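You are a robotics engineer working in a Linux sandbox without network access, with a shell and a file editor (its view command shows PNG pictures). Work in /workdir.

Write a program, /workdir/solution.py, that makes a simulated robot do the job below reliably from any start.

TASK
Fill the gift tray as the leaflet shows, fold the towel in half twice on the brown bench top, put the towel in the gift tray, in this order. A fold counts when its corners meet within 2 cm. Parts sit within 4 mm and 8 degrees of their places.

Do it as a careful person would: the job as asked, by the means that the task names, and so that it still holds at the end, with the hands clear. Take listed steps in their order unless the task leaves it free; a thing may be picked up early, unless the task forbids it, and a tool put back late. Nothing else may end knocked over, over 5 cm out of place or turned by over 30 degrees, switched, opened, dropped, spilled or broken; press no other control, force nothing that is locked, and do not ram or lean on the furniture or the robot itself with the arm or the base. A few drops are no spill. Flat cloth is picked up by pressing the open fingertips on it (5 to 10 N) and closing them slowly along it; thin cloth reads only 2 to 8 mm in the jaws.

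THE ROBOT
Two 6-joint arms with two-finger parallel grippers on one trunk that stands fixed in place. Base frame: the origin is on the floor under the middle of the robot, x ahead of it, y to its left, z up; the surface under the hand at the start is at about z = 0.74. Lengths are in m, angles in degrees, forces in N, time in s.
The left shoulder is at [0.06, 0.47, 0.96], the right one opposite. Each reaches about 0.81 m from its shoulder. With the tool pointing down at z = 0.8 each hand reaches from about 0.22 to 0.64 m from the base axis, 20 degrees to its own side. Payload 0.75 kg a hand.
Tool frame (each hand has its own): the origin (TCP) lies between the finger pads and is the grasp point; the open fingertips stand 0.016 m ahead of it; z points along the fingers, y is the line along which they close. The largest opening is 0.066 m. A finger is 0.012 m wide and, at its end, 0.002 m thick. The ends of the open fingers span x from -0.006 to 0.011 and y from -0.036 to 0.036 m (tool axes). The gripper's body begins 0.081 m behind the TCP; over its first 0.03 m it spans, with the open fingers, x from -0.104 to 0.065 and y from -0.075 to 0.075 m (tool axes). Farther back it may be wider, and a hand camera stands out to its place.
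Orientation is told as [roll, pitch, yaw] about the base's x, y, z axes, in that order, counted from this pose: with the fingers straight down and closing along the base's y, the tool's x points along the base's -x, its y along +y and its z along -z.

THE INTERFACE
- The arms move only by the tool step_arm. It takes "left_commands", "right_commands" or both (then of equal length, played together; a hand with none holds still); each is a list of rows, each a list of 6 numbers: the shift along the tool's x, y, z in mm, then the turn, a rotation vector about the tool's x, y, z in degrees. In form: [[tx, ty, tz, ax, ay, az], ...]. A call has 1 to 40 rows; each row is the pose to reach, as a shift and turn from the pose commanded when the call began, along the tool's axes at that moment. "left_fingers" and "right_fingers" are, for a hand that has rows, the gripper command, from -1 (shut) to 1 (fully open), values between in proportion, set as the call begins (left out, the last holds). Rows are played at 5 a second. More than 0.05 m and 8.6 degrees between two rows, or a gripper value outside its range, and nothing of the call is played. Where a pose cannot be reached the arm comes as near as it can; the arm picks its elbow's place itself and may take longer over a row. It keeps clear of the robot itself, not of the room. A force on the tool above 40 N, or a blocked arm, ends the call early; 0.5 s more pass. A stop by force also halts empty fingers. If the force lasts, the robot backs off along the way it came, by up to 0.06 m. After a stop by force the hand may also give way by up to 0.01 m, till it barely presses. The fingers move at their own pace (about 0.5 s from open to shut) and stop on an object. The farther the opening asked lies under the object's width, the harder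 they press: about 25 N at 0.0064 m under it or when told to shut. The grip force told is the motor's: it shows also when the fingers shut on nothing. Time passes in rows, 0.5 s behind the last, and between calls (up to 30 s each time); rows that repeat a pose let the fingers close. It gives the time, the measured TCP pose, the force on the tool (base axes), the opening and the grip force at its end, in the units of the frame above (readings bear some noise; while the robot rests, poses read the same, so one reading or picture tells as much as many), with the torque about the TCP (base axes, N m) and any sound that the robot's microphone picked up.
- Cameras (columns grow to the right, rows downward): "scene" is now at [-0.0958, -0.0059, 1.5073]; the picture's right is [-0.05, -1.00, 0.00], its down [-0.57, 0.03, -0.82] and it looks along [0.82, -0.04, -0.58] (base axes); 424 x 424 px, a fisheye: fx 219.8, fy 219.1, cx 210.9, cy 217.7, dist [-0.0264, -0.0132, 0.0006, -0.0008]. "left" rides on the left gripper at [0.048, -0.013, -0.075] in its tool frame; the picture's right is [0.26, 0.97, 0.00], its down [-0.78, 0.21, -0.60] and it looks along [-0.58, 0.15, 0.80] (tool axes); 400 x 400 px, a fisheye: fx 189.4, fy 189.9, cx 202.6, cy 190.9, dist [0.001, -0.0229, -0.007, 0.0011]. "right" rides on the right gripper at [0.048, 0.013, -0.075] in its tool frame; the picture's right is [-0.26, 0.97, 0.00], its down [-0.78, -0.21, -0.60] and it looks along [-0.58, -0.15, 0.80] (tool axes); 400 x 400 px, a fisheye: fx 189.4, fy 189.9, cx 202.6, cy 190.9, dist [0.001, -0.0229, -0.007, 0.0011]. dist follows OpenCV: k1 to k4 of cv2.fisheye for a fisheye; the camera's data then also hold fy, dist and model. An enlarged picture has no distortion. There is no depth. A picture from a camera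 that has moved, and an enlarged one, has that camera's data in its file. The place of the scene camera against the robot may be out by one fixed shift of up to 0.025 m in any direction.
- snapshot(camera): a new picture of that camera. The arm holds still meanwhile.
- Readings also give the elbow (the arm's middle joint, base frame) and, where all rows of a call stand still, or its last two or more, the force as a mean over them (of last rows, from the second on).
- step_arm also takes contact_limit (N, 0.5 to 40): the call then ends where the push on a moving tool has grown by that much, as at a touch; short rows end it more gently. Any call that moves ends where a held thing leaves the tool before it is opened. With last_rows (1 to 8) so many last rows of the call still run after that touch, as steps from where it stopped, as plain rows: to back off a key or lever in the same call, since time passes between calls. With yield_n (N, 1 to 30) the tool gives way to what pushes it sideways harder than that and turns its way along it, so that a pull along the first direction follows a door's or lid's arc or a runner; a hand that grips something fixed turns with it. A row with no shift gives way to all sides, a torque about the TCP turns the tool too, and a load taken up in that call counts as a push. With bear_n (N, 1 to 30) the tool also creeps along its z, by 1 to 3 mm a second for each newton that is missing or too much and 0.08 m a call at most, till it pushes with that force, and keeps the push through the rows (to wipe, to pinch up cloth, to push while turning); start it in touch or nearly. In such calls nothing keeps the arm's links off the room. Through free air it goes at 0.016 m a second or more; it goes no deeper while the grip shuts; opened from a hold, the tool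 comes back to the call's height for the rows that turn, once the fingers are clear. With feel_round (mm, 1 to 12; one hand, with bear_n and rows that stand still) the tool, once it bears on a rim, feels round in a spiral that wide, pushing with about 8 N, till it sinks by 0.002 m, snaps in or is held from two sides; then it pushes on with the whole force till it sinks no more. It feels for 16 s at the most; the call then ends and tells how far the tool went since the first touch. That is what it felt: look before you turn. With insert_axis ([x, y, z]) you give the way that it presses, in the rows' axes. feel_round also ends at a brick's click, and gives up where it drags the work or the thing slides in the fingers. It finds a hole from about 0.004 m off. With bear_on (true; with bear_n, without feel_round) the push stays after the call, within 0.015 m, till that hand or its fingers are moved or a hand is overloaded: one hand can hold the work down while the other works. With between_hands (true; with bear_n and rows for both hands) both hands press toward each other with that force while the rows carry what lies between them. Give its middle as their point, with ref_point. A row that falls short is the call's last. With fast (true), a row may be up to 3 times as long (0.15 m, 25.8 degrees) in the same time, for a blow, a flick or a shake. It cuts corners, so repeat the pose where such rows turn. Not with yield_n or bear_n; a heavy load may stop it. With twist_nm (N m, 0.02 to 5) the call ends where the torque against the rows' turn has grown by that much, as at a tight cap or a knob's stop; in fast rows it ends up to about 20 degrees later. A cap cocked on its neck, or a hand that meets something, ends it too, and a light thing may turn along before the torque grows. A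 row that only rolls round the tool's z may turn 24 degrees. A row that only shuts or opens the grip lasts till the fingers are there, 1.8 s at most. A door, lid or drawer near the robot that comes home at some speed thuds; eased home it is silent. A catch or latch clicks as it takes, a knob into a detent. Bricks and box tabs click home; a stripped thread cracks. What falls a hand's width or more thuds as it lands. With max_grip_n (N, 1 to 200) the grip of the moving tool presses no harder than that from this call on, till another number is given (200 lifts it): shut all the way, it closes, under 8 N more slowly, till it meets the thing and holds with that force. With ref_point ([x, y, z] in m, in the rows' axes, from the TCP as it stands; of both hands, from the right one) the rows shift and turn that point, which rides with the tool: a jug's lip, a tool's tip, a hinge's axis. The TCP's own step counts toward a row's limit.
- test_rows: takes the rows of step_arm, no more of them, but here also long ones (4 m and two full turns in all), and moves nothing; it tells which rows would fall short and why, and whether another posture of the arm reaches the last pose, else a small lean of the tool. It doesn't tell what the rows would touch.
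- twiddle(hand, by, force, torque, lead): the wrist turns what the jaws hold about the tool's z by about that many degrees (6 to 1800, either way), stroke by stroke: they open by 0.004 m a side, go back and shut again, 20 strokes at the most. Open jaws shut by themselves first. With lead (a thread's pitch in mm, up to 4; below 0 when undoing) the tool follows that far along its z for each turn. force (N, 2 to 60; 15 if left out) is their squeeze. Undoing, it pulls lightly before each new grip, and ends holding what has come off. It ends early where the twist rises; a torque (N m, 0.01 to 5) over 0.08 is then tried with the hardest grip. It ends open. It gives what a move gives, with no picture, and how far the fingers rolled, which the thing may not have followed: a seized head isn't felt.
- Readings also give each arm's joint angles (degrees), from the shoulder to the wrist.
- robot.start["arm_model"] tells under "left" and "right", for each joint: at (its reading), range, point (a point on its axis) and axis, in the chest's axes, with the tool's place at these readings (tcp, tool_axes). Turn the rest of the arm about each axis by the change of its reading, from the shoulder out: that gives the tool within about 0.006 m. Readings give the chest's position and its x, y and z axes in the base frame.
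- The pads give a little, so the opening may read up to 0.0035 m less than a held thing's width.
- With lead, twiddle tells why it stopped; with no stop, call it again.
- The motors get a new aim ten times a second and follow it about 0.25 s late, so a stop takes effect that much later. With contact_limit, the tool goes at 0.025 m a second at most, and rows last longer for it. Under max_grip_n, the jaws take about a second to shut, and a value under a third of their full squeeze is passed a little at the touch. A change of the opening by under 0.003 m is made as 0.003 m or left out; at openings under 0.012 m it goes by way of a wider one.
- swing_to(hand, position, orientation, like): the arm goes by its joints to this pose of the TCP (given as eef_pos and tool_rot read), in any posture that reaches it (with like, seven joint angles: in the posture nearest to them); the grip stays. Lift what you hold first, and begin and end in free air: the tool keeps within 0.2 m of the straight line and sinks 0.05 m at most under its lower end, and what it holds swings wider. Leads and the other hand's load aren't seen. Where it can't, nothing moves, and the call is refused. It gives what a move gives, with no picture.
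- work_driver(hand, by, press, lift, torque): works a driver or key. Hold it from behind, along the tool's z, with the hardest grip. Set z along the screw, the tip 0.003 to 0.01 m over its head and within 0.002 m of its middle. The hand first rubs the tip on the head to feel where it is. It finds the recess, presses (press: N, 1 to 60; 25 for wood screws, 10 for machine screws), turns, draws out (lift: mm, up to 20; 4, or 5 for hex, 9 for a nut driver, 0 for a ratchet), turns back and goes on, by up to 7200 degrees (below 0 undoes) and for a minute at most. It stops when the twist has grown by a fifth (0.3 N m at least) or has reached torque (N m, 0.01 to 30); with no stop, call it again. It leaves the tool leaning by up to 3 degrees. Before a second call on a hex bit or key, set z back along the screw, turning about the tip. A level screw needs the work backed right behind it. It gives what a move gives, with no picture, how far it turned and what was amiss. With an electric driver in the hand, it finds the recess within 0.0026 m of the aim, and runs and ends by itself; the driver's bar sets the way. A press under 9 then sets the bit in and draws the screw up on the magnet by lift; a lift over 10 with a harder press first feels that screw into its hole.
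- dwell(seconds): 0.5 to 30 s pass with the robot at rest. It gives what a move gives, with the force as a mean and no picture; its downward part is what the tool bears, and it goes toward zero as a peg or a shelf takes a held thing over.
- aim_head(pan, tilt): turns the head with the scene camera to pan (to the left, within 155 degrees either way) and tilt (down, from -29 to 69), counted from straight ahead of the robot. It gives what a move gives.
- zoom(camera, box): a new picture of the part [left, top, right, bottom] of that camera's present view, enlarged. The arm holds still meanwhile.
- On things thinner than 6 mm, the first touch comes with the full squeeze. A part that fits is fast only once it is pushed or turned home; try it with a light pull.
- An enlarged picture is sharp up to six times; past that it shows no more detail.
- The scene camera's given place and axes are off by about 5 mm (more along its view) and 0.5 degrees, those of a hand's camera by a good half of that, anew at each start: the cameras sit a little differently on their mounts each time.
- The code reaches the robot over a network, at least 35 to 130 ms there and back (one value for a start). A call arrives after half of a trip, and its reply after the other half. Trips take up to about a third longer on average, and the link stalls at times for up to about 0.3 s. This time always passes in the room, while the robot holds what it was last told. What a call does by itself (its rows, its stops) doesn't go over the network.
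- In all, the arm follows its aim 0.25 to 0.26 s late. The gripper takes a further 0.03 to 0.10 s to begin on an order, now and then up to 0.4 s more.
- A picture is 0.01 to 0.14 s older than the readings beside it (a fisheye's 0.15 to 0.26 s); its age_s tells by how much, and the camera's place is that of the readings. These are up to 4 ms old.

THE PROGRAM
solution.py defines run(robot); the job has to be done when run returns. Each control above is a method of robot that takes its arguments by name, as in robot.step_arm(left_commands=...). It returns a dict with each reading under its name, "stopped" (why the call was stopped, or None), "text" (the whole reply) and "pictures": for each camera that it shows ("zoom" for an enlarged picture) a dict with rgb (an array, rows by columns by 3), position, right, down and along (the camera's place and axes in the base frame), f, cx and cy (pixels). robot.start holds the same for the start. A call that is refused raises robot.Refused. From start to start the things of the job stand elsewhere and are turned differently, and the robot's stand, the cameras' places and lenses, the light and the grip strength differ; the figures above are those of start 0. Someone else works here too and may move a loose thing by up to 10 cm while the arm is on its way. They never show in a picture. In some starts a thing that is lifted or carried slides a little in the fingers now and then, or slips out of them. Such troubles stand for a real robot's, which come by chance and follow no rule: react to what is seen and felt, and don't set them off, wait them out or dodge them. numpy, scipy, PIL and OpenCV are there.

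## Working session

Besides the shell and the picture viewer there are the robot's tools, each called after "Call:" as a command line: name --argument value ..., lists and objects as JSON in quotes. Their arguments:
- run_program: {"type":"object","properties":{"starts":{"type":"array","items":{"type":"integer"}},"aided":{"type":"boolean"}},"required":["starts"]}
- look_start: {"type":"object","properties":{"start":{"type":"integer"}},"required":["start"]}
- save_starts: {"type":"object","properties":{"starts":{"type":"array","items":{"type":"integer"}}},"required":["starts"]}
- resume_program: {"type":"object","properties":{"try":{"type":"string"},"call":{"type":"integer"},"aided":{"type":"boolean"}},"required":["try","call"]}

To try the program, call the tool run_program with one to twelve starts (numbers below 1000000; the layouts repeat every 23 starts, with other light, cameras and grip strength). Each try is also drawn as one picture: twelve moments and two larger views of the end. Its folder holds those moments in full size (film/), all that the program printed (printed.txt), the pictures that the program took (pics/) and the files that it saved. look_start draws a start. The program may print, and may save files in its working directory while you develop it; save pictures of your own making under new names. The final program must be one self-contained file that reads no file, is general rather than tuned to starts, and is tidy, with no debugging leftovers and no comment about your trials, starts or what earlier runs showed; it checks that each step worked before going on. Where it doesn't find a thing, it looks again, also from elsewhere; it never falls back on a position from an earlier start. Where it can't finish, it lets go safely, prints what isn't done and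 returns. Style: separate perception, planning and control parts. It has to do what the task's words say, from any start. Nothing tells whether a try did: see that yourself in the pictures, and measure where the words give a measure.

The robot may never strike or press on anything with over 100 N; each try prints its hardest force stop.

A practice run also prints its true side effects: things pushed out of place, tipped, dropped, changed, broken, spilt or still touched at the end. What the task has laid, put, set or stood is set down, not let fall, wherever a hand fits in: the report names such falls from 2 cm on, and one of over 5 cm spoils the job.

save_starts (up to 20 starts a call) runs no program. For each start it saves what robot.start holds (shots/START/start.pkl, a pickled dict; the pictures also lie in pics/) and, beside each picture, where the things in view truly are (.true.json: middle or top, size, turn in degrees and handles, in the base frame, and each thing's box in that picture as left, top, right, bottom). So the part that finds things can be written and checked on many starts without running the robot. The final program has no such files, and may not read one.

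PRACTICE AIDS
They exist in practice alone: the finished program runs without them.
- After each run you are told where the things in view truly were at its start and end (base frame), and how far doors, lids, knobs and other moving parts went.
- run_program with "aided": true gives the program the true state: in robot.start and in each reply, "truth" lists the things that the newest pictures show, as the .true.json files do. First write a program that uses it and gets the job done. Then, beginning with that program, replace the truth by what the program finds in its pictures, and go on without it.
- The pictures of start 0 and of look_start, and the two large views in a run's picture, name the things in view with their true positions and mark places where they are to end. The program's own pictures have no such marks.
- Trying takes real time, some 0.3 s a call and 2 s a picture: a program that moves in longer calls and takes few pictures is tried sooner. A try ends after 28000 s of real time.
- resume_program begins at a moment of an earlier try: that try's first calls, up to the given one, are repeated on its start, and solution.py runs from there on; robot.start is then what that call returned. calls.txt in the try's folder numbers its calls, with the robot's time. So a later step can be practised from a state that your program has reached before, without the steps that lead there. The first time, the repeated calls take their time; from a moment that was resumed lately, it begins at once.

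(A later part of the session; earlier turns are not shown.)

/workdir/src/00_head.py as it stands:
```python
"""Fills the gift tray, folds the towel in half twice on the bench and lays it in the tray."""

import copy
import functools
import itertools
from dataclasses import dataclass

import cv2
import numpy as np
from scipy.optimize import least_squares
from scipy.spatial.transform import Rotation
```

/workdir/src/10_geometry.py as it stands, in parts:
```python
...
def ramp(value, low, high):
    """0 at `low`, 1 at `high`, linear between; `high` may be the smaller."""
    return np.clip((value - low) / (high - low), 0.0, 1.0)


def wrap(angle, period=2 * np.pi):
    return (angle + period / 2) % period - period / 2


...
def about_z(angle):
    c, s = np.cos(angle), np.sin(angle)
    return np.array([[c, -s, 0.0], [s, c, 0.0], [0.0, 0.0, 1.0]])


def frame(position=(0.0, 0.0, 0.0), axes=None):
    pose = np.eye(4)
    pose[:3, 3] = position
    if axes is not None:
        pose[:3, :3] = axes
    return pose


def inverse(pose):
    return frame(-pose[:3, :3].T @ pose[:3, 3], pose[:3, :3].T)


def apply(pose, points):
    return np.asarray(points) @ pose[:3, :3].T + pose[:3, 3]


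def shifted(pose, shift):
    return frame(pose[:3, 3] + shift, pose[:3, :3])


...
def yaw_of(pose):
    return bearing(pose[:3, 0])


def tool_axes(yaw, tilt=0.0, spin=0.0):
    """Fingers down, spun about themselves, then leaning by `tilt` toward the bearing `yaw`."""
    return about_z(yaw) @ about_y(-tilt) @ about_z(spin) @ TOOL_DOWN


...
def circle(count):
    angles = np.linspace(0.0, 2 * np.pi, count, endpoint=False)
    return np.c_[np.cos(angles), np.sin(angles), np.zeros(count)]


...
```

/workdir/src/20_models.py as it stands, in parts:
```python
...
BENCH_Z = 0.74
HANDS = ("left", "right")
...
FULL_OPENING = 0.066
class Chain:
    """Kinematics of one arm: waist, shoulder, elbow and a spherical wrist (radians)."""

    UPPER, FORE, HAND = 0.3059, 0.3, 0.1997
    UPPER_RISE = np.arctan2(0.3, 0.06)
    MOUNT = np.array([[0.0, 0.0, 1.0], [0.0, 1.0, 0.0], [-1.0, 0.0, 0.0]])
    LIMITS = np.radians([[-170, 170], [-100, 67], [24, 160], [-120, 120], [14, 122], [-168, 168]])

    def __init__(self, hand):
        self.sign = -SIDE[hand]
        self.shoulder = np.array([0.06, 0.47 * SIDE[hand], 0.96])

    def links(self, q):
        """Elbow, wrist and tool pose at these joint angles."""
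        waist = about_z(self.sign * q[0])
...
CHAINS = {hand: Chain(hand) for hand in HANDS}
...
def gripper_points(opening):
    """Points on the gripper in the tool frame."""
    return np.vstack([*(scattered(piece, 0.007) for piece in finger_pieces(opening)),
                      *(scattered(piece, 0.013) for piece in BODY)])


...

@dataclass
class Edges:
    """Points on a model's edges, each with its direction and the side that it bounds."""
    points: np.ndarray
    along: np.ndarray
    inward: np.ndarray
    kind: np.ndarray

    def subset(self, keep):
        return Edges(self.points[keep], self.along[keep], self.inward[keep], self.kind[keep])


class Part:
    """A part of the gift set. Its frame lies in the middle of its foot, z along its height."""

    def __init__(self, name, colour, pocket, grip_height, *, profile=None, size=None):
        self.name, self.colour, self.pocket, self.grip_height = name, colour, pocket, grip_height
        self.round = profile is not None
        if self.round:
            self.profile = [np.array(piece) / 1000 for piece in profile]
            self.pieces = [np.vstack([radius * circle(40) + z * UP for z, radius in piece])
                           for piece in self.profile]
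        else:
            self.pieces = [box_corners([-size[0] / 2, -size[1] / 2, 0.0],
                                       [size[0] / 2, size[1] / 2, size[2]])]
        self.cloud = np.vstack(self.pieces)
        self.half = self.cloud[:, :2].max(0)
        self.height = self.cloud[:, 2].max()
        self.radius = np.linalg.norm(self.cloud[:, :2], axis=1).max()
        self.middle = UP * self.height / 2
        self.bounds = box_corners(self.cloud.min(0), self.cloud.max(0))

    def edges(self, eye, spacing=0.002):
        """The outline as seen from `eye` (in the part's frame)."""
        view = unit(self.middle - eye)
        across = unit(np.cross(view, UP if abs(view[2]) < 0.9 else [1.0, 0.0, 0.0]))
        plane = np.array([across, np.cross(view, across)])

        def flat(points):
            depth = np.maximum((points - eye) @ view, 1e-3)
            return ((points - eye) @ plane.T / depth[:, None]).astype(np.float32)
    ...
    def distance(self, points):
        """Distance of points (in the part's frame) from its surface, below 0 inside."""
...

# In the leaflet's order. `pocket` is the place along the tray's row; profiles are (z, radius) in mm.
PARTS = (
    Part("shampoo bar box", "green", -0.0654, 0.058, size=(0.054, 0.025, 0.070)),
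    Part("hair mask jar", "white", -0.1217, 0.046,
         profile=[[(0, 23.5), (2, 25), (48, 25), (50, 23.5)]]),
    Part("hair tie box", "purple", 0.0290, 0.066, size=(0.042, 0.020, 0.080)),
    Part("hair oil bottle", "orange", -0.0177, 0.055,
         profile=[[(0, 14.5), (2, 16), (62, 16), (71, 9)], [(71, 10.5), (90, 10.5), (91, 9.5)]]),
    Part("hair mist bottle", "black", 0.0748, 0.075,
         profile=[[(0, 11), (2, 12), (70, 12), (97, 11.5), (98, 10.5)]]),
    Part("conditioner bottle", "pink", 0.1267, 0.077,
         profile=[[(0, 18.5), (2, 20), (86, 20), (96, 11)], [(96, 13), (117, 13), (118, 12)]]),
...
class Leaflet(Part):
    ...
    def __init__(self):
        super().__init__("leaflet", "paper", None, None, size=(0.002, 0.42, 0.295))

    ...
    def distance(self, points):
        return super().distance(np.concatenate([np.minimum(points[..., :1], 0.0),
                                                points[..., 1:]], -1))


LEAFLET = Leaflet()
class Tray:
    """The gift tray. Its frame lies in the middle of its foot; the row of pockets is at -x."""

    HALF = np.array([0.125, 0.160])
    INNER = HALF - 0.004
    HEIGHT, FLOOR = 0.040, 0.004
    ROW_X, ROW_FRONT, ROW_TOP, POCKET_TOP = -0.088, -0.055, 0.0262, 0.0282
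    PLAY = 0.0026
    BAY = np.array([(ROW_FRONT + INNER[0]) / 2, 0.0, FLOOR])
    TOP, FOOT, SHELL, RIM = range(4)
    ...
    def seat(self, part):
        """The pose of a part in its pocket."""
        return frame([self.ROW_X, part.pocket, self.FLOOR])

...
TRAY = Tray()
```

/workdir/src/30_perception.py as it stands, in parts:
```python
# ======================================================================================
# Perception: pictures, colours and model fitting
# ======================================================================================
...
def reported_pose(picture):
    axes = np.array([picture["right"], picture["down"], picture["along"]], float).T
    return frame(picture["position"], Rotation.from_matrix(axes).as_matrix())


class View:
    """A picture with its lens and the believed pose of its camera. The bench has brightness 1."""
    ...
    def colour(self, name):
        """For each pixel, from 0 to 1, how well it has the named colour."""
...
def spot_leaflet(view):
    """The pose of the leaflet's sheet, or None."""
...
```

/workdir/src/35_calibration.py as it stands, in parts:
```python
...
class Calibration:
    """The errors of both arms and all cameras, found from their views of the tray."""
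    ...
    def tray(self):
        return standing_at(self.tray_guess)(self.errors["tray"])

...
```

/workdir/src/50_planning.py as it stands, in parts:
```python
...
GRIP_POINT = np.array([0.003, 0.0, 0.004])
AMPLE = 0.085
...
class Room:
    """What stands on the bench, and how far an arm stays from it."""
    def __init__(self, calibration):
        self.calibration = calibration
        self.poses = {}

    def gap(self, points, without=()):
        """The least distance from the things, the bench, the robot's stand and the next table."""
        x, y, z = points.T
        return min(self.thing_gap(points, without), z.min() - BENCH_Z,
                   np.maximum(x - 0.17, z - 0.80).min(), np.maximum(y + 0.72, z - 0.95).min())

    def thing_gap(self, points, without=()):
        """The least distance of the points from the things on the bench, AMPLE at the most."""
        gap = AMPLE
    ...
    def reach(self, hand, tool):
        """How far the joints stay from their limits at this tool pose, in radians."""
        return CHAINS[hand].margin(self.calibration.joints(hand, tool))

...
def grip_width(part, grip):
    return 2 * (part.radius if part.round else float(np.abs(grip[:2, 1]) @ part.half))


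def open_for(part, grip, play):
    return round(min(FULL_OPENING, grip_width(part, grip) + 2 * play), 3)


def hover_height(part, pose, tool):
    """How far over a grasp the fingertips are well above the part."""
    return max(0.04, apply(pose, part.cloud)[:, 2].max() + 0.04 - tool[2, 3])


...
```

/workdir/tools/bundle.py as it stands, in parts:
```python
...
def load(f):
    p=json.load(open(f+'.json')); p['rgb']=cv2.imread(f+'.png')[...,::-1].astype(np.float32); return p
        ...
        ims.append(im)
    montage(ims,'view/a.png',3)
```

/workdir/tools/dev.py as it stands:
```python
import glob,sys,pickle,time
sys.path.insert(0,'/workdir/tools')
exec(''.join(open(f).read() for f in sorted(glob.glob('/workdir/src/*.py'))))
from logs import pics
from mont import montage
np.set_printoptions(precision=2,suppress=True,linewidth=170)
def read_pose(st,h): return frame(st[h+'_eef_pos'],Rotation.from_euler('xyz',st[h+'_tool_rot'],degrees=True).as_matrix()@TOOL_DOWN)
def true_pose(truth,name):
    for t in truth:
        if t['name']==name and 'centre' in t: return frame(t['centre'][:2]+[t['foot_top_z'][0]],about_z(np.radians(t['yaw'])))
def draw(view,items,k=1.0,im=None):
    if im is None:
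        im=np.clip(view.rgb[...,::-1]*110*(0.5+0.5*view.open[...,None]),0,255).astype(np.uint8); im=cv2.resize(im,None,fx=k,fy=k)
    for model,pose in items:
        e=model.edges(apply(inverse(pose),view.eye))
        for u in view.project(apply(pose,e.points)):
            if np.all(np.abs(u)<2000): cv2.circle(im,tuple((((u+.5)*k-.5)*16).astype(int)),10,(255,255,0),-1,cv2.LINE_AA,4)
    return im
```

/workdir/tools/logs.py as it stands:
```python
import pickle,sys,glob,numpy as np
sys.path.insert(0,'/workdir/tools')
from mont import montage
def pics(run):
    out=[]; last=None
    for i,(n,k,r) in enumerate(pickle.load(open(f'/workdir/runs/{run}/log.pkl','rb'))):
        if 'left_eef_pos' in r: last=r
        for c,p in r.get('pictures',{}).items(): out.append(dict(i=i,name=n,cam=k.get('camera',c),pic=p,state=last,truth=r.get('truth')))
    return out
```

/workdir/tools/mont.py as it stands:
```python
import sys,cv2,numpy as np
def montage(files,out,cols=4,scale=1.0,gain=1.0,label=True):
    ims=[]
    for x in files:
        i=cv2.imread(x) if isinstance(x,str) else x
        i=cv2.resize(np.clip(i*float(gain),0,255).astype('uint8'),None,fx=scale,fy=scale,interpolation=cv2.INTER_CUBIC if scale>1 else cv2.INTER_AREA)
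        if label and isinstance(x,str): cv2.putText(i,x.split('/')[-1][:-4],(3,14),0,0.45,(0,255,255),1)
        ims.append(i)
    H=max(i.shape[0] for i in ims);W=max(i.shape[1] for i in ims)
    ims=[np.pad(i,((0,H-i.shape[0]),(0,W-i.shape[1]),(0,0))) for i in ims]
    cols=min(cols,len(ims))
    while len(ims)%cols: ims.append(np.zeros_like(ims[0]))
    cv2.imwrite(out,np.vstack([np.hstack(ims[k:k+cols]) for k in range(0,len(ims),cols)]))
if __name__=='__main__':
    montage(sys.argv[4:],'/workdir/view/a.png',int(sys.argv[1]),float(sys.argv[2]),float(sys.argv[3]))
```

```bash
cd /workdir && cat > /tmp/b.py <<'E'
exec(open('/workdir/tools/dev.py').read())
import json
ims=[]
for s,k in ((4,0),(5,0),(16,0),(17,0),(1,4),(11,2)):
    T=json.load(open(f'/workdir/shots/{s}/pics/000_scene.true.json'))['things']
    st=pickle.load(open(f'/workdir/shots/{s}/start.pkl','rb'))
    for c in HANDS: T+=json.load(open(f'/workdir/shots/{s}/pics/000_{c}.true.json'))['things']
    cal=Calibration({h:inverse(read_pose(st,h))@reported_pose(st['pictures'][h]) for h in HANDS})
    room=Room(cal); tray=room.poses[TRAY]=true_pose(T,'gift tray')
    v=View(st['pictures']['scene'],reported_pose(st['pictures']['scene']))
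    l=spot_leaflet(v)
    if l is not None: room.poses[LEAFLET]=l
    for i,p in enumerate(PARTS):
        if true_pose(T,p.name) is not None: room.poses[p]=true_pose(T,p.name) if i>=k else tray@TRAY.seat(p)
    im=np.full((500,700,3),255,np.uint8)
    px=lambda P:np.int32(np.c_[350-P[:,1]*600,520-P[:,0]*600])
    for th,po in room.poses.items():
        cv2.polylines(im,[cv2.convexHull(px(apply(po,th.pieces[0])))],True,(0,0,255) if th is PARTS[k] else (0,0,0)); cv2.putText(im,getattr(th,'colour','')[:3],tuple(px(po[None,:3,3])[0]),0,.4,(255,0,0))
    for h in HANDS: cv2.circle(im,tuple(px(CHAINS[h].shoulder[None])[0]),360,(0,160,0))
    ims.append(im); p=PARTS[k]; print('layout',s,p.name)
    for h in HANDS:
      for yaw in np.radians([0,90,180,270]):
        o=[]
        for tilt in np.radians([0,15,30,40,50,60]):
            g=frame(p.grip_height*UP,tool_axes(yaw,tilt))@frame(-GRIP_POINT); tool=room.poses[p]@g
            o.append('%3d/%3d'%(np.degrees(min(room.reach(h,tool),room.reach(h,shifted(tool,UP*hover_height(p,room.poses[p],tool))))),1000*room.gap(apply(tool,gripper_points(open_for(p,g,.012))),[p])))
        print(h,int(np.degrees(wrap(yaw+yaw_of(room.poses[p])))),int(1000*grip_width(p,g)),o)
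montage(ims,'view/a.png',3,.75)
E
python3 /tmp/b.py
```

```text
layout 4 shampoo bar box
left -75 25 ['-12/ 25', '-12/ 22', '-12/ 10', '-12/  3', '-12/  1', ' -4/  0']
left 14 54 ['-12/  9', '-12/ -2', '-12/ -6', '-12/-13', '-14/-14', '-16/-16']
left 104 25 ['-12/ 24', '-12/ 16', '-12/  3', '-12/ -1', '-13/ -6', '-19/ -9']
left -165 54 ['-12/ 19', '-12/ 29', '-12/ 33', '-12/ 33', '-13/ 33', '-15/ 23']
right -75 25 ['-12/ 25', '-12/ 22', '-12/ 10', '-12/  3', '-13/  1', '-15/  0']
right 14 54 ['-12/  9', '-12/ -2', '  4/ -6', ' 10/-13', ' 12/-14', ' 12/-16']
right 104 25 ['-12/ 24', '-12/ 16', '-12/  3', '-12/ -1', '-14/ -6', '-16/ -9']
right -165 54 ['-12/ 19', '-12/ 29', '-12/ 33', '-12/ 33', '-15/ 33', '-22/ 23']
layout 5 shampoo bar box
left 171 25 ['-12/ 30', '-12/ 41', '-12/ 41', '-12/ 36', '-13/ 23', '-16/ 13']
left -99 54 ['-12/  8', '-12/ -2', '-12/ -8', '-12/ -8', '-13/ -9', '-16/ -8']
left -9 25 ['-12/ 30', '-12/ 17', '-12/  3', '-12/ -6', '-14/ -9', '-16/ -9']
left 81 54 ['-12/ 17', '-12/ 25', '-12/ 19', '-12/ 11', '-13/ -5', '-15/ -8']
right 171 25 ['-12/ 30', '-12/ 41', '-12/ 41', '-12/ 36', '-13/ 23', '-15/ 13']
right -99 54 ['-12/  8', '-12/ -2', '-12/ -8', '-12/ -8', '-13/ -9', '-15/ -8']
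right -9 25 ['-12/ 30', '-12/ 17', '-12/  3', ' -3/ -6', '  0/ -9', '  0/ -9']
right 81 54 ['-12/ 17', '-12/ 25', '-12/ 19', ' -4/ 11', '  0/ -5', '  0/ -8']
layout 16 shampoo bar box
left -2 25 ['-12/ 20', '-12/ 32', '-12/ 25', '-12/  6', ' -4/ -6', ' -2/-13']
left 86 54 ['-12/ 32', '-12/ 17', '-12/  4', '-12/ -4', '-13/ -9', '-15/-10']
left 176 25 ['-12/ 11', '-12/  0', '-12/ -1', '-12/ -1', '-13/  0', '-15/  0']
left -93 54 ['-12/ 31', '-12/ 41', '-12/ 41', '-12/ 40', '-14/ 39', '-16/ 39']
right -2 25 ['-12/ 20', '-12/ 32', '-12/ 25', '-12/  6', ' -3/ -6', ' -2/-13']
right 86 54 ['-12/ 32', '-12/ 17', '-12/  4', '-12/ -4', ' -3/ -9', ' -2/-10']
right 176 25 ['-12/ 11', '-12/  0', '-12/ -1', '-12/ -1', '-13/  0', '-15/  0']
right -93 54 ['-12/ 31', '-12/ 41', '-12/ 41', '-12/ 40', '-13/ 39', '-15/ 39']
layout 17 shampoo bar box
left -159 25 ['-12/ 38', '-12/ 16', '-12/ -1', '-12/ -1', '-13/ -1', '-15/ -1']
left -69 54 ['-12/ 22', '-12/ 27', '-12/ 11', '-12/  2', '-13/  2', '-16/ -9']
left 20 25 ['-12/  0', '-12/ 15', '-12/ -6', '-12/ -9', '-13/-10', '-15/-10']
left 111 54 ['-12/ 18', '-12/ 14', '-12/  3', '-12/ -1', '-14/ -1', '-21/ -1']
right -159 25 ['-12/ 38', '-12/ 16', '-12/ -1', '-12/ -1', '-18/ -1', '-26/ -1']
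right -69 54 ['-12/ 22', '-12/ 27', '-12/ 11', '-12/  2', '-13/  2', '-16/ -9']
right 20 25 ['-12/  0', '-12/ 15', '  2/ -6', '  9/ -9', '  0/-10', ' -2/-10']
right 111 54 ['-12/ 18', '-12/ 14', '-12/  3', '-12/ -1', '-14/ -1', '-16/ -1']
layout 1 hair mist bottle
left -88 24 ['-12/ 31', '-12/ 12', '-12/ -3', '-12/ -5', '-12/ -9', '-15/-12']
left 2 24 ['-12/ 14', '-12/ 13', '-12/ 13', '-12/ 13', '-12/ 14', '-15/ 14']
left 91 24 ['-12/ 41', '-12/ 49', '-12/ 47', '-12/ 46', '-12/ 38', '-14/ 26']
left -178 24 ['-12/ 21', '-12/ 28', '-12/ 35', '-12/ 35', '-12/ 35', '-14/ 35']
right -88 24 ['-12/ 31', '-12/ 12', '-12/ -3', '-12/ -5', '-12/ -9', '-14/-12']
right 2 24 ['-12/ 14', '-12/ 13', '-12/ 13', '-12/ 13', '-12/ 14', ' -9/ 14']
right 91 24 ['-12/ 41', '-12/ 49', '-12/ 47', '-12/ 46', '-12/ 38', '-15/ 26']
right -178 24 ['-12/ 21', '-12/ 28', '-12/ 35', '-12/ 35', '-12/ 35', '-17/ 35']
layout 11 hair tie box
left 94 20 ['-12/ 23', '-12/ 16', '-12/  9', '-12/  5', '-13/  3', '-15/  4']
left -176 42 ['-12/  9', '-12/  3', '-12/  3', '-12/  2', '-13/  3', '-15/  5']
left -86 20 ['-12/ 23', '-12/ 23', '-12/  8', '  2/  1', '  4/ -5', '  4/ -9']
left 3 42 ['-12/ 19', '-12/  7', '-12/  0', '  0/ -9', '  3/-10', '  2/-11']
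right 94 20 ['-12/ 23', '-12/ 16', '-12/  9', '-12/  5', '-13/  3', ' -8/  4']
right -176 42 ['-12/  9', '-12/  3', '-12/  3', '-12/  2', '-13/  3', '-14/  5']
right -86 20 ['-12/ 23', '-12/ 23', '-12/  8', '-12/  1', '-13/ -5', '-15/ -9']
right 3 42 ['-12/ 19', '-12/  7', '-12/  0', '-12/ -9', '  0/-10', '  1/-11']
```

View /workdir/view/a.png

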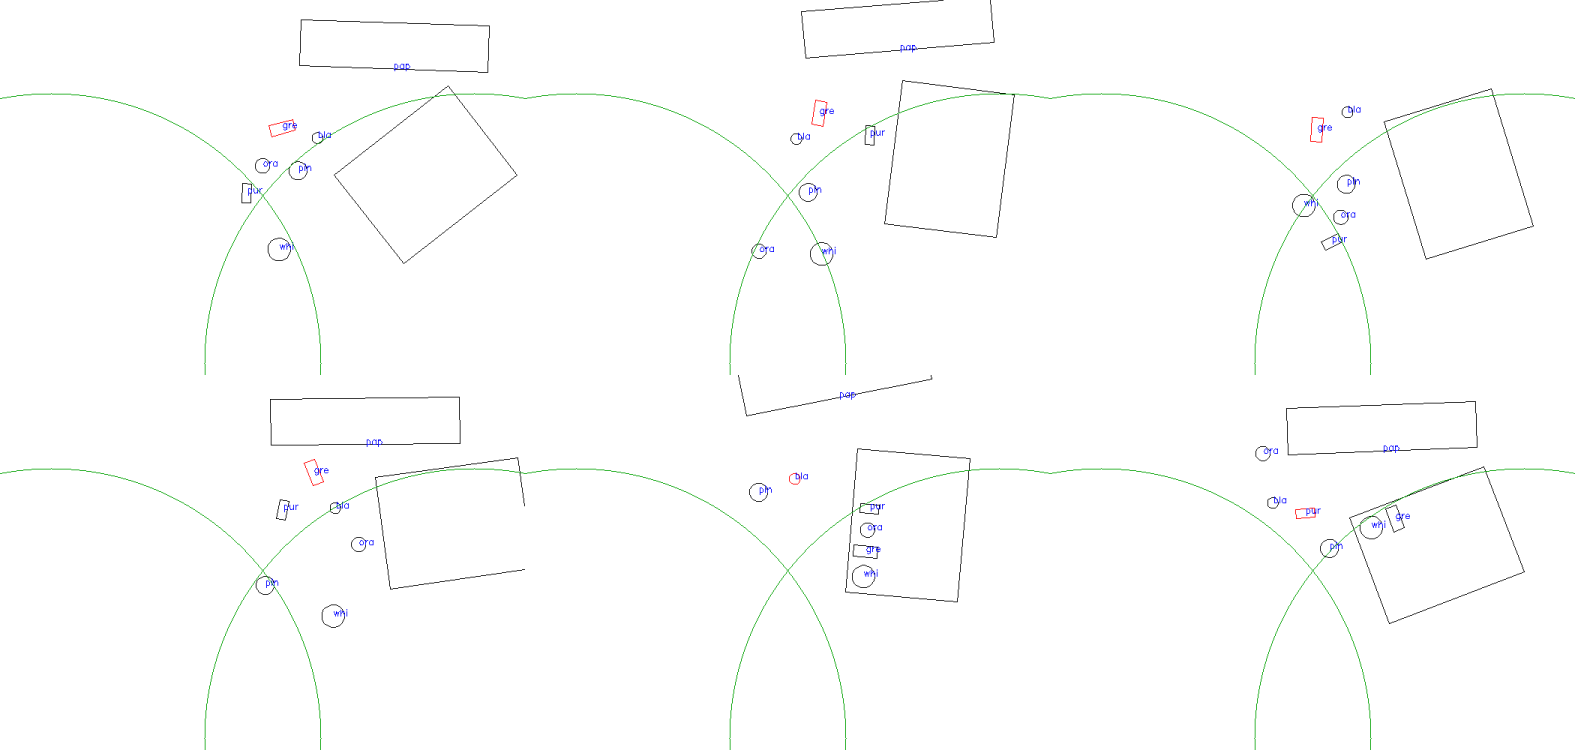

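```bash
cd /workdir && python3 - <<'E'
import pickle
st=pickle.load(open('shots/0/start.pkl','rb')); 
for j in (st['arm_model']['right']['joints'] if 'joints' in st['arm_model']['right'] else st['arm_model']['right']): print(j)
s=open('/workdir/src/20_models.py').read()
s=s.replace('pocket, grip_height, *','pocket, grips, *').replace('self.pocket, self.grip_height = name, colour, pocket, grip_height','self.pocket, self.grips = name, colour, pocket, grips')
for a,b in (('-0.0654, 0.058','-0.0654, (0.056, 0.065)'),('-0.1217, 0.046','-0.1217, (0.046,)'),('0.0290, 0.066','0.0290, (0.064, 0.075)'),('-0.0177, 0.055','-0.0177, (0.055, 0.086)'),('0.0748, 0.075','0.0748, (0.072, 0.092)'),('0.1267, 0.077','0.1267, (0.077, 0.111)'),('"paper", None, None,','"paper", None, (),'),('[14, 122]','[10, 122]')):
    assert a in s,a
    s=s.replace(a,b)
s=s.replace("# In the leaflet's order. `pocket` is the place along the tray's row; profiles are (z, radius) in mm.","# In the leaflet's order, each with its pocket's place along the tray's row and the heights at\n# which it can be gripped. Profiles are (z, radius) in mm.")
open('/workdir/src/20_models.py','w').write(s)
s=open('/workdir/src/50_planning.py').read()
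s=s[:s.index('@dataclass\nclass Transfer')]+'''@dataclass
class Transfer:
    """One way to carry a part: the tool's pose in the part's frame, and where it is set down."""
    part: Part
    hand: str
    grip: np.ndarray
    goal: np.ndarray
    cost: float
    final: bool = False


TAKE_PLAY, RELEASE_PLAY = 0.010, 0.004


def grip_width(part, grip):
    between_jaws = part.cloud[part.cloud[:, 2] > grip[2, 3] - 0.018]
    return float(np.ptp(between_jaws @ grip[:3, 1]))


def open_for(part, grip, play):
    return round(min(FULL_OPENING, grip_width(part, grip) + 2 * play), 3)


def hover_height(part, pose, tool):
    """How far over a grasp the fingertips are well above the part."""
    return max(0.04, apply(pose, part.cloud)[:, 2].max() + 0.035 - tool[2, 3])


def grasp_cost(room, hand, part, pose, grip, play):
    """The cost of lowering the hand to this grip on the part at `pose`; inf if it cannot."""
    tool = pose @ grip
    column = [shifted(tool, share * hover_height(part, pose, tool) * UP) for share in (0, 0.5, 1)]
    reach = min(room.reach(hand, each) for each in column[::2])
    if reach < np.radians(3.0):
        return np.inf
    shape = gripper_points(open_for(part, grip, play))
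    if part.distance(apply(grip, shape)).min() < 0.002:
        return np.inf
    gap = min(room.gap(apply(each, shape), [part]) for each in column)
    if gap < 0.005:
        return np.inf
    joints = room.calibration.joints(hand, tool)
    return (0.2 * (0.012 / min(gap, 0.02)) ** 2 + 0.5 * ramp(reach, 0.35, 0.05)
            + 0.05 * joints[5] ** 2 + 0.1 * joints[3] ** 2)


def plan_transfer(room, hand, part, goals, tilts):
    """The cheapest way for a hand to take the part and stand it at one of the goals, or None."""
    pose = room.poses[part]
    quarters = np.radians([0, 90, 180, 270])
    yaws = np.radians(np.arange(0, 360, 15)) if part.round else quarters
    best = None
    for tilt, height in itertools.product(np.radians(tilts), part.grips):
        cost = 1.5 * tilt ** 2 + 0.25 * (height > part.grips[0])
        if best is not None and cost + 0.15 > best.cost:
            continue
        grips = [frame(height * UP, tool_axes(yaw, tilt)) @ frame(-GRIP_POINT) for yaw in yaws]
        takes = [(grasp_cost(room, hand, part, pose, grip, TAKE_PLAY)
                  + 12 * max(0.0, grip_width(part, grip) - 2 * part.half.min()), grip)
                 for grip in grips]
        takes = sorted((take for take in takes if take[0] < np.inf), key=lambda take: take[0])
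        for take_cost, grip in takes[:1 if part.round else 4]:
            for goal, turn in itertools.product(goals, yaws if part.round else quarters[::2]):
                goal = goal @ frame(axes=about_z(turn))
                total = cost + take_cost + grasp_cost(room, hand, part, goal, grip, RELEASE_PLAY)
                if total < (np.inf if best is None else best.cost):
                    best = Transfer(part, hand, grip, goal, total)
    return best


def plan_insertion(room, part):
    """A transfer by the right hand straight into the part's pocket, or None."""
    seat = room.poses[TRAY] @ TRAY.seat(part)
    plan = plan_transfer(room, "right", part, [seat], (0, 10, -10, 20, -20, 30, 40))
    return plan and dataclasses.replace(plan, final=True)


def plan_relay(room, part, spots):
    """A transfer by either hand to a free spot from where the part is easy to insert, or None."""
    start = room.poses[part][:3, 3]
    post = np.array([0.03, 0.06, 0.09])[:, None] * UP
    crowding = np.array([AMPLE - room.thing_gap(spot + post, [part]) for spot in spots])
    spans = {hand: np.linalg.norm((spots - CHAINS[hand].shoulder)[:, :2], axis=1) for hand in HANDS}
    ways = np.linalg.norm(spots - start, axis=1)
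    turns = np.radians([0] if part.round else [0, 30, 60, 90, 120, 150])
    plans = []
    for hand in HANDS:
        drawback = (12 * crowding + 0.5 * ways + 10.0 * (ways < 0.08)
                    + 8 * np.maximum(spans["right"] - 0.5, 0) + 4 * np.maximum(spans[hand] - 0.55, 0))
        for _ in range(min(4, len(spots))):
            spot = spots[np.argmin(drawback)]
            drawback[np.linalg.norm(spots - spot, axis=1) < 0.06] += 100.0
            first = plan_transfer(room, hand, part, [frame(spot, about_z(turn)) for turn in turns],
                                  (0, 15, -15, 30, 40, 50, 60, 75, 90))
            second = first and plan_insertion(room.changed({part: first.goal}), part)
            if second:
                plans.append(dataclasses.replace(first, cost=first.cost + second.cost))
                break
    return min(plans, key=lambda plan: plan.cost, default=None)


def plan_next(room, waiting, spots):
    """The next transfer. Parts that will be hard to reach in their turn are moved closer first."""
    seats = {part: room.poses[TRAY] @ TRAY.seat(part) for part in waiting}
    later = {part: room.changed({other: seats[other] for other in waiting[:index]})
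             for index, part in enumerate(waiting)}
    direct = {part: plan_insertion(later[part], part) for part in waiting}
    awkward = [part for part in waiting if direct[part] is None or direct[part].cost > 3.0]
    for part in awkward:
        relay = plan_relay(room, part, spots)
        if relay and (direct[part] is None or relay.cost < direct[part].cost - 0.5):
            return relay
    for part in awkward:
        if direct[part] or part is not waiting[0] and plan_relay(later[part], part, spots):
            continue
        others = sorted((other for other in waiting if other is not part), key=lambda other:
                        np.linalg.norm((room.poses[other] - room.poses[part])[:3, 3]))
        for blockers in (*itertools.combinations(others[:4], 1), *itertools.combinations(others[:4], 2)):
            if plan_relay(room.changed(dict.fromkeys(blockers)), part, spots):
                for blocker in blockers:
                    if relay := plan_relay(room, blocker, spots):
                        return relay
    return direct[waiting[0]]
'''
s=s.replace('''        self.poses = {}

''','''        self.poses = {}

    def changed(self, poses):
        """This room with some things moved, or gone where their pose is None."""
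        room = Room(self.calibration)
        room.poses = {thing: pose for thing, pose in {**self.poses, **poses}.items()
                      if pose is not None}
        return room

''')
open('/workdir/src/50_planning.py','w').write(s)
s=open('/workdir/src/00_head.py').read()
s=s.replace('import copy\n','import copy\nimport dataclasses\n')
open('/workdir/src/00_head.py','w').write(s)
E
cat > tools/plans.py <<'E'
exec(open('/workdir/tools/dev.py').read())
import json
for s in map(int,sys.argv[1:]):
    T=json.load(open(f'/workdir/shots/{s}/pics/000_scene.true.json'))['things']
    st=pickle.load(open(f'/workdir/shots/{s}/start.pkl','rb'))
    for c in HANDS: T+=json.load(open(f'/workdir/shots/{s}/pics/000_{c}.true.json'))['things']
    cal=Calibration({h:inverse(read_pose(st,h))@reported_pose(st['pictures'][h]) for h in HANDS})
    room=Room(cal); tray=room.poses[TRAY]=true_pose(T,'gift tray')
    v=View(st['pictures']['scene'],reported_pose(st['pictures']['scene']))
    room=room.changed({LEAFLET:spot_leaflet(v),**{p:true_pose(T,p.name) for p in PARTS}})
    tw=[t for t in T if t['name']=='towel'][0]; poly=cv2.convexHull(np.float32(np.array(tw['corners'])[:,:2])); bt=[t for t in T if 'bench' in t['name']][0]
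    spots=np.array([[x,y,BENCH_Z] for x in np.arange(bt['top'][0]-.37+.05,.6,.02) for y in np.arange(-.45,.15,.02) if cv2.pointPolygonTest(poly,(x,y),True)<-.04 and np.max(np.abs(apply(inverse(tray),[x,y,BENCH_Z])[:2])-TRAY.HALF)>.04])
    t0=time.time(); out=[]; waiting=[p for p in PARTS if p in room.poses]
    while waiting and len(out)<14:
        tr=plan_next(room,waiting,spots)
        if tr is None: out.append('XXXX'+waiting[0].colour); break
        out.append(('' if tr.final else '>'+tr.hand[0].upper())+tr.part.colour[:3]+'%d/%.1f/%d'%(np.degrees(np.arccos(-tr.grip[2,2]))+.5,tr.cost,grip_width(tr.part,tr.grip)*1000+.5))
        room.poses[tr.part]=tr.goal
        if tr.final: waiting.remove(tr.part)
    print(s,' '.join(out),'%.1f'%(time.time()-t0),flush=True)
E
python3 tools/plans.py $(seq 0 11) > /tmp/p1 & python3 tools/plans.py $(seq 12 22) > /tmp/p2; wait; cat /tmp/p1 /tmp/p2
```

```text
at
range
point
axis
slides
tcp
tool_axes
0 >Lgre15/1.0/25 >Lpin40/1.6/40 gre10/0.5/25 XXXXwhite 39.7
1 >Lpur15/0.8/20 >Lora30/1.3/32 >Rbla50/3.1/24 >Lpin30/2.1/40 >Rpin0/1.2/40 gre20/1.1/25 >Lwhi30/2.3/50 whi10/1.3/50 pur10/0.5/20 ora10/0.4/32 bla20/0.8/24 pin30/1.2/26 44.6
2 gre0/0.3/25 whi10/1.5/50 pur30/1.4/20 ora20/0.7/21 bla30/1.3/24 pin0/0.2/40 4.1
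3 >Lpin40/1.8/40 gre20/1.1/25 whi10/1.2/50 pur0/0.3/20 ora10/0.5/21 bla30/1.2/24 pin10/0.3/40 6.5
4 >Rbla15/0.6/24 >Rpin15/0.9/40 gre30/1.9/54 whi10/1.5/50 pur30/1.3/20 ora20/0.9/21 bla0/0.2/24 pin10/0.4/40 11.2
5 XXXXgreen 2.3
6 gre0/0.3/25 whi10/1.6/50 pur20/0.8/20 ora0/0.3/32 bla40/2.0/23 pin30/1.4/26 3.2
7 gre30/2.1/54 whi10/1.8/50 pur0/0.5/20 ora10/0.6/32 bla30/1.4/24 pin20/0.8/40 4.9
8 gre0/0.3/25 whi10/1.5/50 pur0/0.2/20 ora0/0.3/32 bla0/0.2/24 pin20/0.4/40 3.4
9 gre40/2.8/54 whi10/1.4/50 pur0/0.3/20 ora0/0.3/32 bla0/0.2/24 pin30/1.1/40 3.1
10 >Lgre30/1.3/25 gre0/0.2/25 whi10/1.3/50 pur10/0.7/20 ora0/0.3/32 bla20/0.6/24 pin30/0.9/40 6.1
11 >Lora50/2.5/21 >Lbla30/0.9/24 >Lpur40/2.4/20 gre20/1.7/54 XXXXwhite 102.1
12 >Lgre0/0.4/25 gre0/0.2/25 whi10/1.4/50 pur20/0.8/42 ora40/1.9/21 bla20/0.4/24 pin40/1.6/40 5.0
13 >Lbla30/1.5/24 >Lpin40/2.5/26 >Lwhi15/2.0/50 gre30/1.7/54 whi10/1.6/50 pur20/0.8/20 ora10/0.6/21 bla20/0.9/23 pin30/1.3/26 16.8
14 gre10/1.2/54 whi10/1.3/50 pur0/0.2/20 ora0/0.3/32 bla20/1.0/24 pin0/0.2/40 4.0
15 gre30/1.1/25 whi10/1.3/50 pur0/0.2/20 ora20/0.5/32 bla10/0.2/24 pin30/0.9/40 4.3
16 XXXXgreen 1.9
17 >Rbla15/0.6/24 >Rgre40/1.7/25 gre0/0.2/25 whi10/1.3/50 pur30/1.7/42 ora0/0.4/32 bla0/0.2/24 pin10/0.3/40 8.1
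18 gre0/0.5/25 whi10/1.3/50 pur20/1.1/42 ora20/0.9/21 bla10/0.3/24 pin10/0.2/40 4.4
19 >Lora40/1.8/21 gre10/0.3/25 whi10/1.4/50 pur20/0.7/20 ora0/0.3/32 bla40/2.1/23 pin30/0.8/40 4.3
20 >Lpur15/1.3/20 gre10/0.5/25 whi40/2.7/50 pur10/0.6/20 ora20/1.0/21 bla20/0.9/24 pin0/0.2/40 4.8
21 >Lgre40/2.4/54 >Lwhi15/2.1/50 >Lbla40/2.3/23 gre10/1.4/54 whi10/1.7/50 pur10/0.3/20 ora10/0.3/32 bla0/0.2/24 pin10/0.3/40 8.7
22 >Lpin40/1.7/26 gre0/0.3/25 whi10/1.6/50 pur10/1.3/42 ora30/1.2/21 bla10/0.3/24 pin10/0.2/40 5.4
```

```bash
cd /workdir && cat > /tmp/b.py <<'E'
exec(open('/workdir/tools/dev.py').read())
import json
for s,k in ((0,1),(11,1),(3,1)):
    T=json.load(open(f'/workdir/shots/{s}/pics/000_scene.true.json'))['things']
    st=pickle.load(open(f'/workdir/shots/{s}/start.pkl','rb'))
    cal=Calibration({h:inverse(read_pose(st,h))@reported_pose(st['pictures'][h]) for h in HANDS})
    room=Room(cal); tray=room.poses[TRAY]=true_pose(T,'gift tray')
    v=View(st['pictures']['scene'],reported_pose(st['pictures']['scene']))
    room.poses[LEAFLET]=spot_leaflet(v); room.poses[PARTS[0]]=tray@TRAY.seat(PARTS[0]); p=PARTS[k]; pose=tray@TRAY.seat(p); print(s,pose[:3,3],np.degrees(yaw_of(tray)))
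    for yaw in np.radians(np.arange(-90,91,15)):
        o=[]
        for tilt in np.radians([0,10,20,30,40]):
            g=frame(p.grips[0]*UP,tool_axes(yaw-yaw_of(pose),tilt))@frame(-GRIP_POINT); tool=pose@g; P=apply(tool,gripper_points(open_for(p,g,.004)))
            o.append('%3d/'%np.degrees(min(room.reach('right',tool),room.reach('right',shifted(tool,UP*hover_height(p,pose,tool)))))+','.join('%2d'%min(99,1000*th.distance(apply(inverse(po),P)).min()) for th,po in room.poses.items()))
        print('%4d'%np.degrees(yaw),o)
print(st['arm_model']['right']['range'],st['arm_model']['right']['at'])
E
python3 /tmp/b.py
```

```text
0 [ 0.65 -0.29  0.74] 172.0
 -90 ['-12/ 0,55,19', '-12/ 0,51,25', '-12/ 0,47,28', '-12/ 0,42,26', '-12/ 0,36,25']
 -75 ['-12/ 0,53,12', '-12/ 0,57,16', '-12/ 0,61,20', '-12/ 0,60,19', '-12/ 0,57,18']
 -59 ['-12/ 2,48, 6', '-12/ 1,56,11', '-12/ 0,63,14', '-12/ 1,67,13', ' -9/ 2,68,12']
 -45 ['-12/ 4,46, 4', '-12/ 5,60, 7', '  2/ 3,69,10', '  5/ 3,69,10', '  6/ 3,69, 9']
 -29 ['-12/ 1,33, 1', ' -2/ 2,51, 2', '  7/ 3,71, 3', ' 11/ 2,72, 4', ' 13/ 1,72, 6']
 -14 ['-12/ 1,26, 1', '  2/ 1,47, 0', ' 11/ 1,69, 0', ' 16/ 2,78, 0', ' 18/ 1,77, 0']
   0 ['-12/ 1,27,-1', '  4/ 1,49,-1', ' 13/ 1,71,-4', ' 18/ 1,85,-6', ' 10/ 1,84,-6']
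  14 ['-12/ 1,26,-1', '  4/ 0,48,-3', ' 14/ 0,70,-4', ' 19/ 0,83,-9', '  2/ 1,83,-10']
  29 ['-12/ 4,27, 0', '  4/ 2,47,-1', ' 13/ 2,69,-4', ' 18/ 1,77,-8', '  7/ 2,76,-10']
  45 ['-12/ 2,35, 4', '  2/ 1,53, 0', ' 12/ 0,72,-2', ' 16/ 0,71,-4', ' 19/ 2,71,-7']
  59 ['-12/ 0,49,16', '  0/ 0,59,12', '  8/ 0,69, 8', ' 13/ 0,68, 2', ' 14/ 0,69,-3']
  75 ['-12/ 0,49,26', '-12/ 0,56,20', '  4/ 0,63,13', '  7/ 0,67, 6', '  8/ 0,68, 0']
  90 ['-12/ 0,55,26', '-12/ 0,58,20', '-12/ 0,59,13', ' -2/ 0,56, 6', ' -2/ 1,52, 0']
11 [ 0.53 -0.13  0.74] -159.0
 -90 ['  9/ 0,99,13', '  0/ 0,99,17', '-12/ 1,99,21', '-12/ 2,99,20', '-12/ 1,99,18']
 -75 ['  9/ 0,99,20', '  4/ 0,99,26', '-12/ 0,99,29', '-12/ 0,99,27', '-12/ 1,99,26']
 -59 ['  8/ 0,99,19', '  7/ 0,99,24', '  4/ 0,99,27', '  0/ 0,99,26', ' -9/ 0,99,24']
 -45 ['  8/ 0,99,11', '  9/ 0,99,16', '  9/ 0,99,20', '  8/ 0,99,18', '  6/ 0,99,17']
 -29 ['  8/ 2,99, 6', ' 12/ 1,99,10', ' 14/ 0,99,14', ' 14/ 1,99,13', ' 14/ 2,99,12']
 -14 ['  8/ 3,98, 3', ' 14/ 4,99, 7', ' 17/ 3,99,10', ' 19/ 3,99,10', ' 19/ 3,99, 9']
   0 ['  7/ 1,99, 1', ' 15/ 2,99, 2', ' 20/ 2,99, 3', ' 23/ 2,99, 4', ' 23/ 1,99, 5']
  14 ['  7/ 1,98, 1', ' 16/ 1,99, 0', ' 22/ 1,99,-1', ' 18/ 2,99, 0', '  9/ 1,99, 0']
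  29 ['  7/ 1,99,-1', ' 16/ 1,99,-2', ' 22/ 0,99,-4', ' 13/ 0,99,-6', ' -2/ 1,99,-7']
  45 ['  7/ 1,99,-1', ' 16/ 1,99,-3', ' 22/ 0,99,-4', ' 13/ 0,99,-9', '  0/ 1,99,-10']
  59 ['  7/ 4,99, 1', ' 16/ 3,99,-1', ' 21/ 2,99,-4', ' 20/ 1,99,-8', ' 12/ 2,99,-10']
  75 ['  7/ 2,99, 5', ' 15/ 1,99, 1', ' 19/ 0,99,-1', ' 22/ 0,99,-4', ' 23/ 2,99,-6']
  90 ['  8/ 0,99,17', ' 13/ 0,99,13', ' 17/ 0,99, 8', ' 18/ 0,99, 2', ' 18/ 0,99,-3']
3 [ 0.44 -0.43  0.74] 5.0
 -90 [' 33/ 0,99,27', ' 36/ 0,99,21', ' 40/ 0,99,14', ' 35/ 0,99, 6', ' 28/ 0,99, 2']
 -75 [' 33/ 0,99,25', ' 32/ 0,99,19', ' 35/ 0,99,12', ' 40/ 1,99, 6', ' 32/ 1,99,-1']
 -59 [' 33/ 1,99,14', ' 29/ 1,99, 9', ' 28/ 2,99, 6', ' 31/ 2,99, 1', ' 33/ 1,99,-3']
 -45 [' 33/ 3,99, 3', ' 25/ 4,99, 0', ' 21/ 3,99,-3', ' 22/ 3,99,-5', ' 28/ 3,99,-10']
 -29 [' 33/ 3,99, 0', ' 22/ 2,99,-1', ' 14/ 1,99,-4', ' 13/ 1,99,-9', ' 20/ 2,99,-10']
 -14 [' 33/ 1,99,-2', ' 20/ 0,99,-3', '  8/ 0,99,-4', '  3/ 0,99,-8', ' -3/ 1,99,-10']
   0 [' 33/ 1,99,-1', ' 19/ 1,99,-1', '  4/ 1,99,-4', ' -5/ 1,99,-5', '-42/ 1,99,-5']
  14 [' 33/ 1,99, 1', ' 19/ 1,99, 0', '  5/ 2,99, 0', ' -3/ 2,99, 0', '-34/ 1,99, 1']
  29 [' 33/ 2,99, 1', ' 20/ 2,99, 3', '  9/ 3,99, 4', '  5/ 2,99, 6', '  2/ 2,99, 8']
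  45 [' 33/ 4,99, 4', ' 23/ 5,99, 8', ' 15/ 4,99,11', ' 15/ 5,99,10', ' 21/ 5,99,10']
  59 [' 33/ 2,99, 7', ' 26/ 3,99,12', ' 22/ 3,99,15', ' 24/ 2,99,14', ' 30/ 3,99,13']
  75 [' 33/ 0,99,13', ' 29/ 0,99,18', ' 29/ 1,99,22', ' 33/ 2,99,20', ' 33/ 1,99,19']
  90 [' 33/ 0,99,21', ' 33/ 0,99,27', ' 36/ 0,99,29', ' 39/ 0,99,28', ' 31/ 1,99,26']
[[-175.0, 175.0], [-104.0, 70.0], [0.0, 0.0], [2.0, 178.0], [-175.0, 175.0], [-105.0, 126.0], [-175.0, 175.0]] [41.72, 11.44, 0.0, 80.1, 0.06, 89.32, 41.32]
```

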